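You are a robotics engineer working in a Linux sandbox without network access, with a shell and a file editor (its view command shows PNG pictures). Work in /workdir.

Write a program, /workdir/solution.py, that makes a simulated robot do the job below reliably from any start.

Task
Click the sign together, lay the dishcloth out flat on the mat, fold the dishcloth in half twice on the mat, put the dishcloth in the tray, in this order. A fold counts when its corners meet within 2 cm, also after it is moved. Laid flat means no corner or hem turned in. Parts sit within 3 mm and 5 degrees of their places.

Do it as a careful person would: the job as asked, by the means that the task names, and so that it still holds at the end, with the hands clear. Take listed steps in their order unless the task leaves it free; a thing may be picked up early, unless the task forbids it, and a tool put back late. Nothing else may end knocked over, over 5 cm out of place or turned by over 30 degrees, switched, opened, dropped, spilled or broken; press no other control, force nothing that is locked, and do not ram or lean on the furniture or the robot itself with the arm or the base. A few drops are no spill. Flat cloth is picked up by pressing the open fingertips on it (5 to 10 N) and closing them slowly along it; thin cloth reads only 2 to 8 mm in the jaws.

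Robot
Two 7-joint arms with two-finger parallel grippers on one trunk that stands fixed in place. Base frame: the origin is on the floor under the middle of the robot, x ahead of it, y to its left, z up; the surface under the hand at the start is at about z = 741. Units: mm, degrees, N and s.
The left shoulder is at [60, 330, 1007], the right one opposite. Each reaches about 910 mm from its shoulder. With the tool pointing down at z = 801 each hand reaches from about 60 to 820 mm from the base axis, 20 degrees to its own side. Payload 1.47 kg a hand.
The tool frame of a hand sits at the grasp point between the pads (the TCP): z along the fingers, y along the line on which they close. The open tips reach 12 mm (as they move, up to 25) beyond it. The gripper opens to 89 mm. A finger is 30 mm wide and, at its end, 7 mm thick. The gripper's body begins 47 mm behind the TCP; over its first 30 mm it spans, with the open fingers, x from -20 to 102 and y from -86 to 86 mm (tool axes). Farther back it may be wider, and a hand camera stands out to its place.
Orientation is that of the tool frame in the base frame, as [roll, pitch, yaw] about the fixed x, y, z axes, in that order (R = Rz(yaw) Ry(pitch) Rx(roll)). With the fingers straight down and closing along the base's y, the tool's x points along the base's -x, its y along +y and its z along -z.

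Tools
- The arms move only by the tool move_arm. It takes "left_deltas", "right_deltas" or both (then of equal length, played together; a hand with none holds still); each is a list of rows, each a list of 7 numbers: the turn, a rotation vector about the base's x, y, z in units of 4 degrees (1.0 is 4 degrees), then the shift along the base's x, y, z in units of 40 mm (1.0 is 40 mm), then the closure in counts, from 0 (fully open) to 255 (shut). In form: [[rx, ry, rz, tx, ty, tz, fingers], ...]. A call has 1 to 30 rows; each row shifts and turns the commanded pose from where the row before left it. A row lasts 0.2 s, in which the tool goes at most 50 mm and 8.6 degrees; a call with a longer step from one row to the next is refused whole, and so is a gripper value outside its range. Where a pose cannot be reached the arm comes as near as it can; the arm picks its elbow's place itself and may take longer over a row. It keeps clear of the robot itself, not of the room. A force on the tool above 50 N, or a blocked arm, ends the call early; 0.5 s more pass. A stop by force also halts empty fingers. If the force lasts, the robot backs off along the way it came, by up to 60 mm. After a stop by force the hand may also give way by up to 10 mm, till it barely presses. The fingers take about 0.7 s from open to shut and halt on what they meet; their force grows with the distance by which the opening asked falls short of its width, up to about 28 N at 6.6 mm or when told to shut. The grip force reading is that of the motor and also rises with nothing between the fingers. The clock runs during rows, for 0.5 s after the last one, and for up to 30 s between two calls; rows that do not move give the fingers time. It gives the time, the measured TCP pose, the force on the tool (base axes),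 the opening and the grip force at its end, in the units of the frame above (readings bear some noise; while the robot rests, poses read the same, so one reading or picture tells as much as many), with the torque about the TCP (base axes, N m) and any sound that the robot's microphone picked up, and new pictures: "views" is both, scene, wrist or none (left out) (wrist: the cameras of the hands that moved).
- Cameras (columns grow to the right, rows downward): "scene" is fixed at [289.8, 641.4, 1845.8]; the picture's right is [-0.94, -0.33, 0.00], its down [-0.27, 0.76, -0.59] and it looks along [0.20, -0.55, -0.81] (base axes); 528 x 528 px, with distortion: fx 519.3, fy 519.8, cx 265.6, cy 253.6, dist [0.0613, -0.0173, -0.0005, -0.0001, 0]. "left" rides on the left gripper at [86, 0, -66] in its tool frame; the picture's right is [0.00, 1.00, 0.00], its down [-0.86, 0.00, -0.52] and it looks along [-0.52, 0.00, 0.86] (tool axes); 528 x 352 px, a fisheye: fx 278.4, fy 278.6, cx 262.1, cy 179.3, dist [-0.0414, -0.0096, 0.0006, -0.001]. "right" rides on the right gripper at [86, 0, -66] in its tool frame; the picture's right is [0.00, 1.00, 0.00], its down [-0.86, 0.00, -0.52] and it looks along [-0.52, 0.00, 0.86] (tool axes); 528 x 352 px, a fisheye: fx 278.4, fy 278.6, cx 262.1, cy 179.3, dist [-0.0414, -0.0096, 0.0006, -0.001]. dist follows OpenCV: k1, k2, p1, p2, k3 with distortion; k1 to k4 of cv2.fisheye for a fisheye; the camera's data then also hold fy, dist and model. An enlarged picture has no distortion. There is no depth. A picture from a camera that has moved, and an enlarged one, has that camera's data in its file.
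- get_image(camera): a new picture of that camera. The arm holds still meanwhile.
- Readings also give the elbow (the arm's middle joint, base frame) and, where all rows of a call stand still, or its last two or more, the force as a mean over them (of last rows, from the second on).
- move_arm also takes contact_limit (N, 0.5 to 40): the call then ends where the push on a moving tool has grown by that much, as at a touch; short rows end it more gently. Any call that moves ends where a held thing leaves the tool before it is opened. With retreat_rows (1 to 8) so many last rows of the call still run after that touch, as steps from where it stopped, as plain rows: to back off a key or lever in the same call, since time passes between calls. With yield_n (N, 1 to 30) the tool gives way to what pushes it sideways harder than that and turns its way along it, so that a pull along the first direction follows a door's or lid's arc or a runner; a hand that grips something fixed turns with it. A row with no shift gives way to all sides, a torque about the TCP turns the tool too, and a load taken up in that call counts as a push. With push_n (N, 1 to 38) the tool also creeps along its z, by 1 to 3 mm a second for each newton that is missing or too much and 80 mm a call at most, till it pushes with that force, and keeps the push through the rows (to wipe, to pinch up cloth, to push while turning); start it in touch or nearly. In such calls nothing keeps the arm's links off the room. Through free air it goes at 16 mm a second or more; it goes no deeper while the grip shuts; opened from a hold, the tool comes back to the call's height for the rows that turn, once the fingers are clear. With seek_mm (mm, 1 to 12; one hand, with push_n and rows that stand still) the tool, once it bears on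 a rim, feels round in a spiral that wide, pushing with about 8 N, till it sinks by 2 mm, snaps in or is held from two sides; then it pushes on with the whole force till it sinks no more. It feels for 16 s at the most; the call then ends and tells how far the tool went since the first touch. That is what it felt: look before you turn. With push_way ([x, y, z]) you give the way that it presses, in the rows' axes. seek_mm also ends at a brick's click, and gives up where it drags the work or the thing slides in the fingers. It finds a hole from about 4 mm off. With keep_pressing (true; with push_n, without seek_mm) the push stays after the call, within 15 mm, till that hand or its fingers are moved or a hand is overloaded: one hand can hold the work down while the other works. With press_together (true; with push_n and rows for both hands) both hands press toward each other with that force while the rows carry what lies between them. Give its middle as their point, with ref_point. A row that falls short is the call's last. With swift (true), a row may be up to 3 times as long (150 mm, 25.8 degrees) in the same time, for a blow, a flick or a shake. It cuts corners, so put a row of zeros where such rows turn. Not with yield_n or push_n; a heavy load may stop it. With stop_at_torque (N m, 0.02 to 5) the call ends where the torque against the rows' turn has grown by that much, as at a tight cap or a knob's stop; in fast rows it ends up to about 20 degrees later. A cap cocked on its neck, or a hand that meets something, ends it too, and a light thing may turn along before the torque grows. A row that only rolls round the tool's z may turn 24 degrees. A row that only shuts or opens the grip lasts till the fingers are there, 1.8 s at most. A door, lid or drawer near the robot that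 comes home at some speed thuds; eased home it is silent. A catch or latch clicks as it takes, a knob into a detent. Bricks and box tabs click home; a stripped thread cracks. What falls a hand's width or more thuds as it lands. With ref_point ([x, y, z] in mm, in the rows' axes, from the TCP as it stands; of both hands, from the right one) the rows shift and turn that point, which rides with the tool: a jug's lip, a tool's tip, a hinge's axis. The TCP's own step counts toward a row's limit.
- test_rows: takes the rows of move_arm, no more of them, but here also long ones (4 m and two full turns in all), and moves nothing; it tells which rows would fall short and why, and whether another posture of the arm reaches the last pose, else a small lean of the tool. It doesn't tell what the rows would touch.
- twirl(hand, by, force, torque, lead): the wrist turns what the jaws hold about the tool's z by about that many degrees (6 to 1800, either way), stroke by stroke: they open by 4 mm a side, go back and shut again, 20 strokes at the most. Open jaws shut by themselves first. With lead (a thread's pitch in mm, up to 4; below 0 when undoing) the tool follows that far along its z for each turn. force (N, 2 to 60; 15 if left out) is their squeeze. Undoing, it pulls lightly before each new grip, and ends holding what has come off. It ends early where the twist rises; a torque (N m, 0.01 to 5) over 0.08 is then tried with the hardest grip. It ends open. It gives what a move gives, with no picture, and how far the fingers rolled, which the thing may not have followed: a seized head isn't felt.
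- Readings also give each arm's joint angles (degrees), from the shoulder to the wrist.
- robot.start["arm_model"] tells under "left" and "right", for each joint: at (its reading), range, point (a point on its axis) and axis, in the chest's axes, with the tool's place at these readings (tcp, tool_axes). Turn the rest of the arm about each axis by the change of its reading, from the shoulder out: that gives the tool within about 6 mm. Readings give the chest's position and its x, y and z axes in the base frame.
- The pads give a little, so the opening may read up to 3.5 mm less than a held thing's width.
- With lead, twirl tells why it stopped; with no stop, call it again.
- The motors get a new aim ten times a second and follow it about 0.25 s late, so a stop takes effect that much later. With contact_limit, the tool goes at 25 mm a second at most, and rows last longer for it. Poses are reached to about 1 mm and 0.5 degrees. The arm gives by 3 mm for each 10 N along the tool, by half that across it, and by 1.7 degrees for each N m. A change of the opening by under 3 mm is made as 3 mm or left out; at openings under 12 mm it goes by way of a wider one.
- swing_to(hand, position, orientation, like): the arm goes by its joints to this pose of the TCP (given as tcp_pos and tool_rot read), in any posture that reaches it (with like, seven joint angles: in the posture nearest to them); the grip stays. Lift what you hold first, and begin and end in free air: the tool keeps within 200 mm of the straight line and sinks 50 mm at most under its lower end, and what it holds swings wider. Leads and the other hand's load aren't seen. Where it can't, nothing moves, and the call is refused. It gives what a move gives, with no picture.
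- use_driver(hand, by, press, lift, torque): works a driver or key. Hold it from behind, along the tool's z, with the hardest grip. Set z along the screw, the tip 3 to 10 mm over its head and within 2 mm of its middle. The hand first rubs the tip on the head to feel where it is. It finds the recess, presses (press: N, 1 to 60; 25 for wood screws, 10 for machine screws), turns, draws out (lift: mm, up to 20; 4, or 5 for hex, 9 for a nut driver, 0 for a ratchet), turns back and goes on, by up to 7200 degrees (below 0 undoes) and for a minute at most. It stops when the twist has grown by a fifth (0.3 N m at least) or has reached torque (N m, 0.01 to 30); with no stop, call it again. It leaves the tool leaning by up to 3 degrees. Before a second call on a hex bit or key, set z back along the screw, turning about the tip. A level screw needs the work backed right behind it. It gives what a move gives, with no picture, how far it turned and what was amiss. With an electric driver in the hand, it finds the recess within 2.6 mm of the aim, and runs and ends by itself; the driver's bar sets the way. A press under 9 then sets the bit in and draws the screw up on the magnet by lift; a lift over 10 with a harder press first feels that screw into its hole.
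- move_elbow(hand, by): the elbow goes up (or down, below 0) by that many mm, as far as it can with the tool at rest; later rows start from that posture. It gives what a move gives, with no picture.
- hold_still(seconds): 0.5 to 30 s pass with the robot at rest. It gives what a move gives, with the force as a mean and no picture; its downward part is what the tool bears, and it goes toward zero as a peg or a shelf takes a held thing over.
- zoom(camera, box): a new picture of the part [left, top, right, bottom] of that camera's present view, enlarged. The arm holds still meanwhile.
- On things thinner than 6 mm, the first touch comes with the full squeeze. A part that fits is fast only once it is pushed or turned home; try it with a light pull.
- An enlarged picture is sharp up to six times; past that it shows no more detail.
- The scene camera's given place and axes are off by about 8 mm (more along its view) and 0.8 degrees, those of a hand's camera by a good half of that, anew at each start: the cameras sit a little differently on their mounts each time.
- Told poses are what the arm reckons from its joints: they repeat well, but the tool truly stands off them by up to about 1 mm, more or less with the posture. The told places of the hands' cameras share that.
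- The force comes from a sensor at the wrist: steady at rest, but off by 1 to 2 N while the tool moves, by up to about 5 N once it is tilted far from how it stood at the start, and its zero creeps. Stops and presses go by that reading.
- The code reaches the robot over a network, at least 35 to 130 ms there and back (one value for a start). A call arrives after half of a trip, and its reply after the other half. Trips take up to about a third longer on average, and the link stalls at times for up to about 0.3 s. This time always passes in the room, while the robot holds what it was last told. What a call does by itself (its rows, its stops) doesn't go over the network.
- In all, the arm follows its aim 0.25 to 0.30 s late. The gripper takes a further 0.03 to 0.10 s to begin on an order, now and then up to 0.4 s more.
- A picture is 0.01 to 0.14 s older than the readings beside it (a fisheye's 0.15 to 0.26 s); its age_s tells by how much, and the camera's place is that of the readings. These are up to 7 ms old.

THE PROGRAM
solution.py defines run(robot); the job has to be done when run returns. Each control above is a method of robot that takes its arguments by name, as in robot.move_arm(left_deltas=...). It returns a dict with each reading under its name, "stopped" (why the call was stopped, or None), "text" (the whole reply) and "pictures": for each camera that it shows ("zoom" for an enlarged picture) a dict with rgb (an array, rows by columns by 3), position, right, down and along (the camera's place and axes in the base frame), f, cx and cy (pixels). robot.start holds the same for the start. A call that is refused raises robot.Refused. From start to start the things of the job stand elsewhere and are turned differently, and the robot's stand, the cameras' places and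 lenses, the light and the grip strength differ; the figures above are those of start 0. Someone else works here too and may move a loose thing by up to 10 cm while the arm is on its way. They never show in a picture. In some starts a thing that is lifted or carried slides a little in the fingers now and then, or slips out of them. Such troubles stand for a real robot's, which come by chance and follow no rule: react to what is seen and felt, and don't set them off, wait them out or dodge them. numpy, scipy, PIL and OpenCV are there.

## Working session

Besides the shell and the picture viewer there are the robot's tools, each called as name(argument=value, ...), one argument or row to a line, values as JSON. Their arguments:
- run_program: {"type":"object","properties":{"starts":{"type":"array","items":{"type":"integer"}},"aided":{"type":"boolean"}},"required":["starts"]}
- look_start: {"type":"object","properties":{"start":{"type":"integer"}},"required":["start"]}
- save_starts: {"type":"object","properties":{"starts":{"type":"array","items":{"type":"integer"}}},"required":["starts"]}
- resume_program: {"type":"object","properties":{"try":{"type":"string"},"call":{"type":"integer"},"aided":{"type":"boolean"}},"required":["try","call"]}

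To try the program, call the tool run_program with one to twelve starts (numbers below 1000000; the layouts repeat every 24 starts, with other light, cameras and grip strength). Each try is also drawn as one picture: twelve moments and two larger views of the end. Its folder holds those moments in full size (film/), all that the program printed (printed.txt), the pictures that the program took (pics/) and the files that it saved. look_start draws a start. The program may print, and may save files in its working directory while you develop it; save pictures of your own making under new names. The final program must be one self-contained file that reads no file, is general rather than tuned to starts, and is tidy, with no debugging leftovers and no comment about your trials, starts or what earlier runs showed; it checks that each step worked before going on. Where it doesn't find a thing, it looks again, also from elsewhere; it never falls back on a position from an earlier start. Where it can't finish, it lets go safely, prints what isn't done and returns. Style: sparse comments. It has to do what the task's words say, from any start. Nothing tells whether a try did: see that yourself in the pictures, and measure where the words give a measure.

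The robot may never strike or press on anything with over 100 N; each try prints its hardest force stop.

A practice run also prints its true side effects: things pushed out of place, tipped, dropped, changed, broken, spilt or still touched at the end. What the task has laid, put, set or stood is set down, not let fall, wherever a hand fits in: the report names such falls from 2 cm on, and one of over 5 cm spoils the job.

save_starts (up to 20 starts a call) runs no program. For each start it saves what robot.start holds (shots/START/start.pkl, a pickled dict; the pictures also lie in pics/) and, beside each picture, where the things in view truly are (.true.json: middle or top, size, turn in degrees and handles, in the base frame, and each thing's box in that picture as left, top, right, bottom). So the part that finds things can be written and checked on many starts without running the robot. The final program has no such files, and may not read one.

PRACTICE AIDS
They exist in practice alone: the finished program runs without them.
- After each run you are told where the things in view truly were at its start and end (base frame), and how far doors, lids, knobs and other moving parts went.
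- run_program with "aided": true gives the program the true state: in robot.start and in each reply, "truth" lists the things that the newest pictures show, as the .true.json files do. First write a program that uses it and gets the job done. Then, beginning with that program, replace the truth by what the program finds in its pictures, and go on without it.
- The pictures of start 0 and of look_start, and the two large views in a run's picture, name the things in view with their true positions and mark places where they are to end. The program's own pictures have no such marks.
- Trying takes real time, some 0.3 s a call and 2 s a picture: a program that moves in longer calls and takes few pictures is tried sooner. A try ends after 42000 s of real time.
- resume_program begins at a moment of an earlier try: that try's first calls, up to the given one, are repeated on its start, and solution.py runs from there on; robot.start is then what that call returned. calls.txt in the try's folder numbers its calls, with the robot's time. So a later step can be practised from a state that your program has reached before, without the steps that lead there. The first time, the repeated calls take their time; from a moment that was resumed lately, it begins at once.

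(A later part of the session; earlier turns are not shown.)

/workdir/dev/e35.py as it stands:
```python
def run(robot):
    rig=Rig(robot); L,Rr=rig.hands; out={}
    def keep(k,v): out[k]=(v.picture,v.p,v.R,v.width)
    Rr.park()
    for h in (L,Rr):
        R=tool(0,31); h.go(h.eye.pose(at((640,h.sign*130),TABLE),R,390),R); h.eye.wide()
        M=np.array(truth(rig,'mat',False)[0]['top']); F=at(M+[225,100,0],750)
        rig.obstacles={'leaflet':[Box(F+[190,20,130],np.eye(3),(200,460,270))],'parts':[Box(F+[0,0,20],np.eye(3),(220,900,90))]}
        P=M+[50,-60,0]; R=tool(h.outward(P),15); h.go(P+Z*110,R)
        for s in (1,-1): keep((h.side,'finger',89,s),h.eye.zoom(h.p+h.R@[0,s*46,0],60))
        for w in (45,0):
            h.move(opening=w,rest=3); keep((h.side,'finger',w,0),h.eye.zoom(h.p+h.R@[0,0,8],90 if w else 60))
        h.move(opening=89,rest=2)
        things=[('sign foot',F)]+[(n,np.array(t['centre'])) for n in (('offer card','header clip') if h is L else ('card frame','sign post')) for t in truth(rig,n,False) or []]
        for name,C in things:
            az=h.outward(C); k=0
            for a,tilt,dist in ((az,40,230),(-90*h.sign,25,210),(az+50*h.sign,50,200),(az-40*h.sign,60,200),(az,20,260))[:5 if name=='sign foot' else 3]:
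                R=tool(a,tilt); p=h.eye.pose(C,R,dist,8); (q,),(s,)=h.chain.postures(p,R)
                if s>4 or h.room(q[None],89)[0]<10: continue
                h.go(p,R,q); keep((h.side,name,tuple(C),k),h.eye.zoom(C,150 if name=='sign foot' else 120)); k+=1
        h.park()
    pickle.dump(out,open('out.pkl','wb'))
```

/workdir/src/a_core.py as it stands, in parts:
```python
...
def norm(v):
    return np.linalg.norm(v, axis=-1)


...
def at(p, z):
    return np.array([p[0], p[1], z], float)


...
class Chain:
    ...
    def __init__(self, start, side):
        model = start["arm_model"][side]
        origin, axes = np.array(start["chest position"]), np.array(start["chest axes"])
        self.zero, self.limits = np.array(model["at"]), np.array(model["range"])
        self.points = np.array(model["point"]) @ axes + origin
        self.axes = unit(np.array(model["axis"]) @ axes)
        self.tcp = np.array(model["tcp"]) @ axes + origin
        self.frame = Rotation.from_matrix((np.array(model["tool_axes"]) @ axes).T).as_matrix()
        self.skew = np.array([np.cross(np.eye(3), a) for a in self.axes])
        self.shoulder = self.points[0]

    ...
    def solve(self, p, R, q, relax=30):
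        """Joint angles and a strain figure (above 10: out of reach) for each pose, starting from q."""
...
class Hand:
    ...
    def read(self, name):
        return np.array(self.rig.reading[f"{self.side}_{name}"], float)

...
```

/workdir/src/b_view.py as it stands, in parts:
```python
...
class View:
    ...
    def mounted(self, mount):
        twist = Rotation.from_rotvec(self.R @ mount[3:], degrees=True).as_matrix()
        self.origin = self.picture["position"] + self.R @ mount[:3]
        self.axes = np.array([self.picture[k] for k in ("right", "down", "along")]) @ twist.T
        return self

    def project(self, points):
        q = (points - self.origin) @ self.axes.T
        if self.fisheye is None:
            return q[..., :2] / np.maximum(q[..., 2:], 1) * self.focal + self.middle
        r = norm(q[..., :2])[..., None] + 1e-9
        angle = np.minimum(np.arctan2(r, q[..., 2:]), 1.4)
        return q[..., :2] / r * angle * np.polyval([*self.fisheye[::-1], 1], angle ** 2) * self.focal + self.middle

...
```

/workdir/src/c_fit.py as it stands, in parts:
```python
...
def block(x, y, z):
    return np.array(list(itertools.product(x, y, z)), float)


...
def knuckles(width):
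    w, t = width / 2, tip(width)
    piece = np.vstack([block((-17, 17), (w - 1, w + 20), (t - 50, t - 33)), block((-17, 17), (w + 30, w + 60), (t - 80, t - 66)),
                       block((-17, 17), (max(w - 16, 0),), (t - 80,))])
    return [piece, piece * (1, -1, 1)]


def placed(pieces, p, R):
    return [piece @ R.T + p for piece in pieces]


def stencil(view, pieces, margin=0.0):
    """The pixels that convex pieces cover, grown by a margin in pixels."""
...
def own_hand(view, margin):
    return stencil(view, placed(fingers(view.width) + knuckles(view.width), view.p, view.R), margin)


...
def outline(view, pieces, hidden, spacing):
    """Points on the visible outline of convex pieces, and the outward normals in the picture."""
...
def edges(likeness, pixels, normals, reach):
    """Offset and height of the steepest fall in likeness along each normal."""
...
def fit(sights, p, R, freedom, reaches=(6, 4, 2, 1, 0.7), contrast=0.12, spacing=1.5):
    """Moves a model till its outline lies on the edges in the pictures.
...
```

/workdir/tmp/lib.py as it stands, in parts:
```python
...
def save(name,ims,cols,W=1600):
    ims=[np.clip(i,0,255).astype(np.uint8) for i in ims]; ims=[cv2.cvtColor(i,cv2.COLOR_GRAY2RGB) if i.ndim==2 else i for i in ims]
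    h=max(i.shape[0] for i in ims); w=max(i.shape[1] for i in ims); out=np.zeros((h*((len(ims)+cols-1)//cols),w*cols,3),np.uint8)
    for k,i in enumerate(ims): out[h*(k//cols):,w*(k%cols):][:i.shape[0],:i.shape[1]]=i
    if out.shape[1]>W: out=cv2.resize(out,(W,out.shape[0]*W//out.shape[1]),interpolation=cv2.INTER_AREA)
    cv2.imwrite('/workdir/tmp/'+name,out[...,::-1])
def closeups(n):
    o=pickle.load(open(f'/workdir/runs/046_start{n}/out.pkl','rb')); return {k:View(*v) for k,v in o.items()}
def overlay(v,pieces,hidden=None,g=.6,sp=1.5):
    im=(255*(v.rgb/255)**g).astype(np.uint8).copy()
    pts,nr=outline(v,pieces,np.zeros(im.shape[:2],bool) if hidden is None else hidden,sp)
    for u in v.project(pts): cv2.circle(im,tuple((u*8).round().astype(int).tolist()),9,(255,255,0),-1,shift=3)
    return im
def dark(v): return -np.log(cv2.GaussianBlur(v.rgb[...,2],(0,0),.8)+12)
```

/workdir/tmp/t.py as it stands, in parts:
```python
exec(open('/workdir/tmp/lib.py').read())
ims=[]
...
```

View /workdir/tmp/a.png

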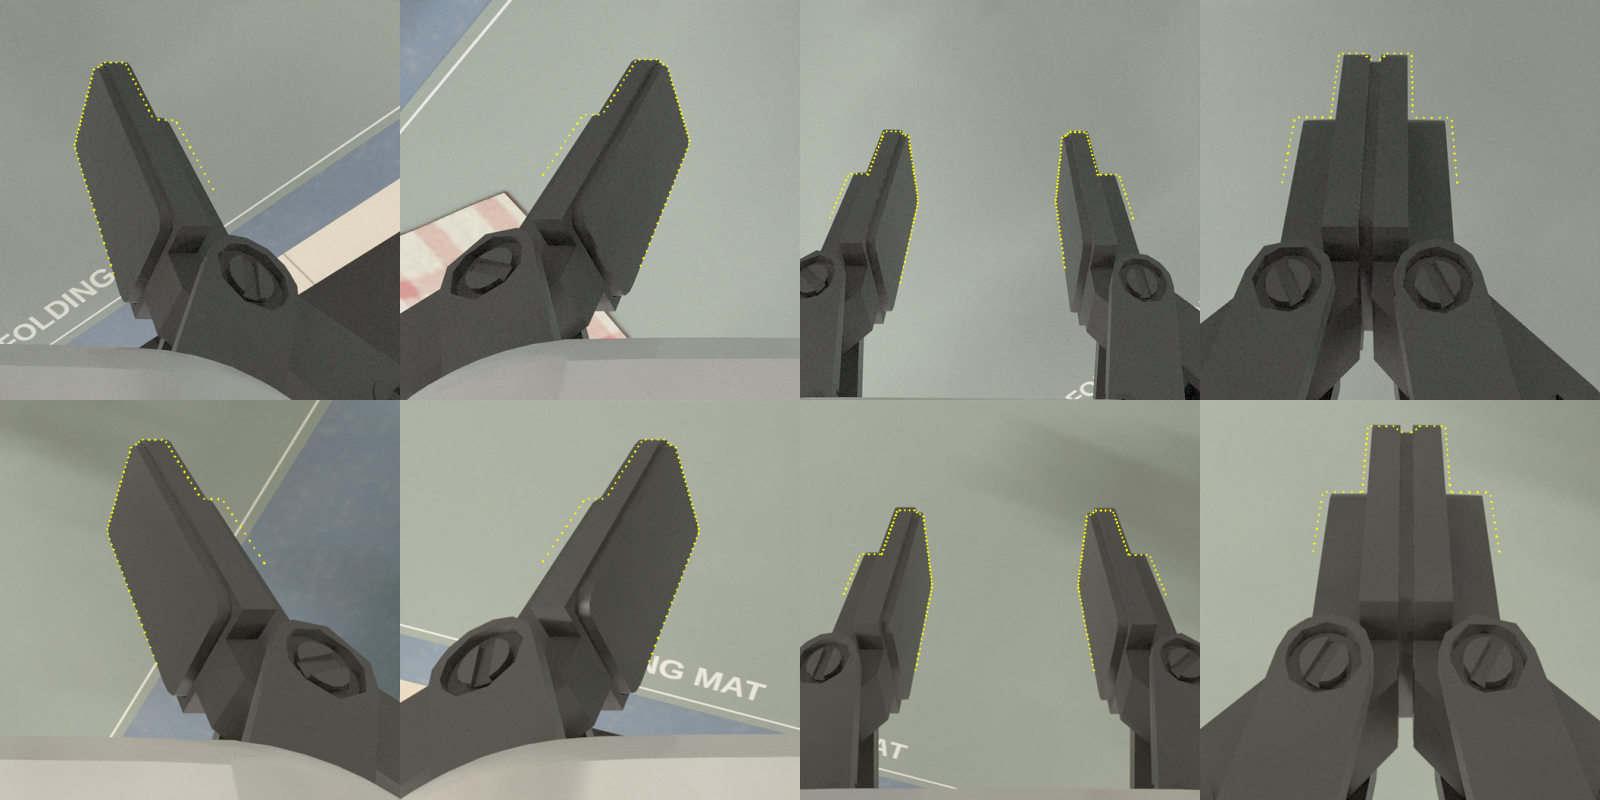

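```bash
cd /workdir; cat > tmp/ba.py <<'EOF'
exec(open('/workdir/tmp/lib.py').read())
import scipy.sparse as sp
names='xm yo yi t0 t45 t89 xb yb zb xp zp y0 y45 y89 fx fy fz'.split()
g0=np.array([15,6.5,1.5,25,23.2,12.8,9,13,13,14,.5,0,0,0,27.5,55,15.]); gs=np.array([1,1,.5,1,1,1,2,2,2,1,1,.3,.3,.3,.3,.3,.3])
def fing(g,width):
    d=dict(zip(names,g)); k='0' if width<5 else '45' if width<60 else '89'; w=(float(k) if k=='89' else width)/2+d['y'+k]; t=d['t'+k]
    plate=block((-d['xm'],d['xm']),(w+d['yi'],w+d['yo']),(t-40,t)); back=block((-d['xb'],d['xb']),(w+d['yo'],w+d['yb']),(t-40,t-d['zb'])); pad=block((-d['xp'],d['xp']),(w,w+d['yi']),(t-38,t-d['zp']))
    return [p*(1,s,1) for p in (plate,back,pad) for s in (1,-1)]
def foot(g): return [block((-g[-3],g[-3]),(-g[-2],g[-2]),(0,g[-1]))]
cams=[]
for n in (48,51,53,55,58,61,65,68):
  V=closeups(n)
  for side in ('left','right'):
    cams.append(([v for k,v in V.items() if k[0]==side and k[1]=='finger'],[(v,at(k[2],740)) for k,v in V.items() if k[0]==side and k[1]=='sign foot']))
def tomount(v,p,R):
    D=v.R@R.T; o=v.picture['position']
    return np.r_[v.R.T@(v.p+D@(o-p)-o),v.R.T@Rotation.from_matrix(D).as_rotvec(degrees=True)]
M=[]
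for vs,_ in cams:
    p,R=vs[0].p,vs[0].R
    for reaches in ((9,6,4,2),(1.5,1,.6)):
        p,R,sup=fit([(v,dark(v),stencil(v,placed(knuckles(v.width),p,R),3),fing(g0,v.width)) for v in vs],p,R,[4,4,4,.6,.6,.6],reaches,.25)
    M.append(tomount(vs[0],p,R))
M=np.array(M); g=g0.copy(); nv=sum(len(f) for _,f in cams); E=np.zeros((nv,3))
for it,reach in enumerate((2.5,1.5,.8,.5)):
    obs=[]; j=0
    for i,(vs,fs) in enumerate(cams):
        for v,C in [(v,None) for v in vs]+fs:
            v.mounted(M[i])
            if C is None: loc=fing(g,v.width); p,R=v.p,v.R; hid=stencil(v,placed(knuckles(v.width),p,R),3); jj=None; rr=reach*.6
            else: loc=foot(g); p,R=C+E[j],np.eye(3); hid=own_hand(v,8); jj=j; j+=1; rr=reach*1.5
            pts,nr=outline(v,placed(loc,p,R),hid,1.5 if C is None else 3); L=(pts-p)@R
            k=np.array([np.argmin([np.maximum(np.maximum(b.min(0)-q,q-b.max(0)),0).sum()+1e-3*np.sort(np.minimum(abs(q-b.min(0)),abs(q-b.max(0))))[:2].sum() for b in loc]) for q in L])
            lo=np.array([b[0] for b in loc])[k]; hi=np.array([b[-1] for b in loc])[k]; fr=(L-lo)/(hi-lo)
            sc=v.focal[0]/norm(pts-v.origin); off,ht=edges(dark(v),v.project(pts),nr,max(2,rr*sc.mean()))
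            ok=(ht>(.25 if C is None else .1))
            if C is not None: ok&=fr[:,2]>.99
            obs.append((i,jj,v,C,k[ok],fr[ok],(v.project(pts)+nr*off[:,None])[ok],(nr/sc[:,None])[ok]))
    def unpack(x): return x[:len(g)],x[len(g):len(g)+M.size].reshape(M.shape),x[len(g)+M.size:].reshape(E.shape)
    def res(x):
        g_,M_,E_=unpack(x); out=[]
        for i,jj,v,C,k,fr,tg,nr in obs:
            v.mounted(M_[i]); loc=fing(g_,v.width) if C is None else foot(g_)
            lo=np.array([b[0] for b in loc])[k]; hi=np.array([b[-1] for b in loc])[k]; L=lo+fr*(hi-lo)
            P=L@v.R.T+v.p if C is None else L+C+E_[jj]
            out.append(((v.project(P)-tg)*nr).sum(1)/(.1 if C is None else .3))
        return np.concatenate(out+[(g_-g0)/gs*.5,(M_/[3,3,3,.3,.3,.3]).ravel()*.7,E_.ravel()/.5*.7])
    x=np.r_[g,M.ravel(),E.ravel()]; n=len(res(x)); S=sp.lil_matrix((n,len(x))); r=0
    for i,jj,v,C,k,*_ in obs:
        S[r:r+len(k),:len(g)]=1; S[r:r+len(k),len(g)+6*i:len(g)+6*i+6]=1
        if jj is not None: S[r:r+len(k),len(g)+M.size+3*jj:len(g)+M.size+3*jj+3]=1
        r+=len(k)
    S[r:]=sp.eye(len(x))
    from scipy.optimize._numdiff import approx_derivative
    for _ in range(5):
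        J=approx_derivative(res,x,sparsity=S,abs_step=1e-4,method='2-point').toarray(); e=res(x); w=1/(1+(e/(reach*2))**2); w[r:]=1
        x=x-np.linalg.solve(J.T@(J*w[:,None]),J.T@(w*e))
    g,M,E=unpack(x); print(it,dict(zip(names,g.round(2).tolist())),'med',np.median(abs(res(x)[:r])),'Esd',E.std(0),E.mean(0))
print(M.mean(0),M.std(0)); pickle.dump((g,M,E),open('tmp/ba.pkl','wb'))
for i,(vs,fs) in enumerate(cams):
    for v in vs: v.mounted(np.zeros(6))
    p,R=vs[0].p,vs[0].R
    for reaches in ((9,6,4,2),(1.5,1,.6,.3,.2)):
        p,R,sup=fit([(v,dark(v),stencil(v,placed(knuckles(v.width),p,R),3),fing(g,v.width)) for v in vs],p,R,[4,4,4,.4,.4,.4],reaches,.25)
    m=tomount(vs[0],p,R); o=[]
    for v,C in fs:
        v.mounted(m); p,R,s=fit([(v,dark(v),own_hand(v,8),foot(g))],C,np.eye(3),[5,5,.01,.01,.01,3]); o.append(np.r_[(p-C)[:2]].round(1).tolist())
    print((m-M[i]).round(2),round(sup,2),o)
EOF
python3 tmp/ba.py
```

```text
0 {'xm': 17.5, 'yo': 7.26, 'yi': 1.46, 't0': 17.18, 't45': 16.19, 't89': 4.36, 'xb': 9.12, 'yb': 14.59, 'zb': 9.82, 'xp': 14.71, 'zp': -1.19, 'y0': -0.86, 'y45': 1.39, 'y89': 2.6, 'fx': 29.8, 'fy': 57.38, 'fz': 12.65} med 0.5018880734311979 Esd [2.09 1.01 1.14] [ 0.5  -0.43 -0.1 ]
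1 {'xm': 17.34, 'yo': 7.15, 'yi': 1.28, 't0': 17.4, 't45': 16.51, 't89': 4.84, 'xb': 8.92, 'yb': 14.39, 'zb': 9.35, 'xp': 14.45, 'zp': -1.28, 'y0': -0.86, 'y45': 1.05, 'y89': 1.89, 'fx': 29.66, 'fy': 57.03, 'fz': 12.21} med 0.4278164735668259 Esd [2.05 1.03 1.09] [ 0.44 -0.41 -0.12]
2 {'xm': 16.93, 'yo': 7.03, 'yi': 1.23, 't0': 19.47, 't45': 18.6, 't89': 7.23, 'xb': 8.66, 'yb': 14.15, 'zb': 9.11, 'xp': 14.16, 'zp': -1.2, 'y0': -0.88, 'y45': 0.56, 'y89': 0.93, 'fx': 29.25, 'fy': 56.19, 'fz': 11.53} med 0.3951867523341938 Esd [1.88 0.88 0.99] [ 0.26 -0.31 -0.15]
3 {'xm': 16.73, 'yo': 6.95, 'yi': 1.21, 't0': 20.45, 't45': 19.59, 't89': 8.37, 'xb': 8.56, 'yb': 13.99, 'zb': 8.98, 'xp': 14.01, 'zp': -1.19, 'y0': -0.87, 'y45': 0.29, 'y89': 0.39, 'fx': 29.02, 'fy': 55.75, 'fz': 11.16} med 0.3780114555538096 Esd [1.75 0.79 0.94] [ 0.16 -0.27 -0.17]
[ 0.28  0.39 -2.11 -0.03  0.11 -0.06] [4.17 1.87 4.49 0.22 0.32 0.35]
[-0.04  1.19  0.55  0.03  0.02  0.47] 0.84 [[-0.4, -1.5], [2.0, -2.1]]
[ 0.46 -0.25  0.52 -0.04 -0.37 -0.08] 0.78 [[-1.7, -1.1], [0.4, -0.9]]
[-0.11  3.6  -0.14 -0.12  0.03  1.72] 0.47 [[0.2, -2.3], [0.0, -1.8]]
[-0.08 -0.09 -0.09 -0.02  0.06 -0.04] 0.95 [[1.2, 0.2], [1.2, -0.4]]
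[ 0.72 -0.06  0.12  0.43 -0.64 -0.25] 0.68 [[-0.2, 1.5], [0.4, 1.2]]
[ 0.11  1.25 -0.34  0.14 -0.02  0.51] 0.82 [[-0.9, -0.7], [4.0, -0.0]]
[ 0.15  0.73 -0.41 -0.03 -0.02  0.31] 0.82 [[1.3, -0.7], [2.3, -0.3]]
[-0.1  -0.35 -0.13 -0.07  0.1  -0.12] 0.95 [[1.5, -1.0], [1.7, -0.1]]
[-0.   -1.41  1.1   0.23 -0.06 -0.79] 0.5 [[-0.8, 0.3], [1.6, 0.7]]
[ 0.08 -0.39  0.02 -0.08 -0.05 -0.15] 0.93 [[1.2, -0.8], [1.1, 1.0]]
[ 1.47 -2.   -0.29  0.18 -0.75 -0.78] 0.43 [[0.5, 1.3], [1.5, 1.3]]
[ 0.15 -0.46  0.18 -0.08 -0.16 -0.17] 0.96 [[0.1, 2.3], [1.0, 0.9]]
[-0.48  0.1  -0.93 -0.15  0.47  0.16] 0.63 [[1.5, -0.9], [2.1, -0.8]]
[ 0.37 -0.01  0.59 -0.08 -0.35  0.03] 0.96 [[1.5, -0.9], [0.9, -0.6]]
[-0.34 -1.37 -2.17  0.63  0.31 -0.97] 0.49 [[1.3, 2.1], [2.1, 1.4]]
[ 0.13 -0.47  0.41 -0.05 -0.21 -0.19] 0.78 [[-1.0, -0.8], [2.0, -0.2]]
```

```bash
cd /workdir; cat >> tmp/ba.py <<'EOF'
ims=[]
for i in (0,2):
    vs,fs=cams[i]
    for v in vs: ims.append(overlay(v.mounted(M[i]),placed(fing(g,v.width),v.p,v.R)))
for i in (0,1,2,3):
    for v,C in cams[i][1]: ims.append(overlay(v.mounted(M[i]),placed(foot(g0),C,np.eye(3)),sp=3))
save('a.png',ims,4,2000)
EOF
python3 tmp/ba.py >/dev/null
```

```text
(no output)
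```

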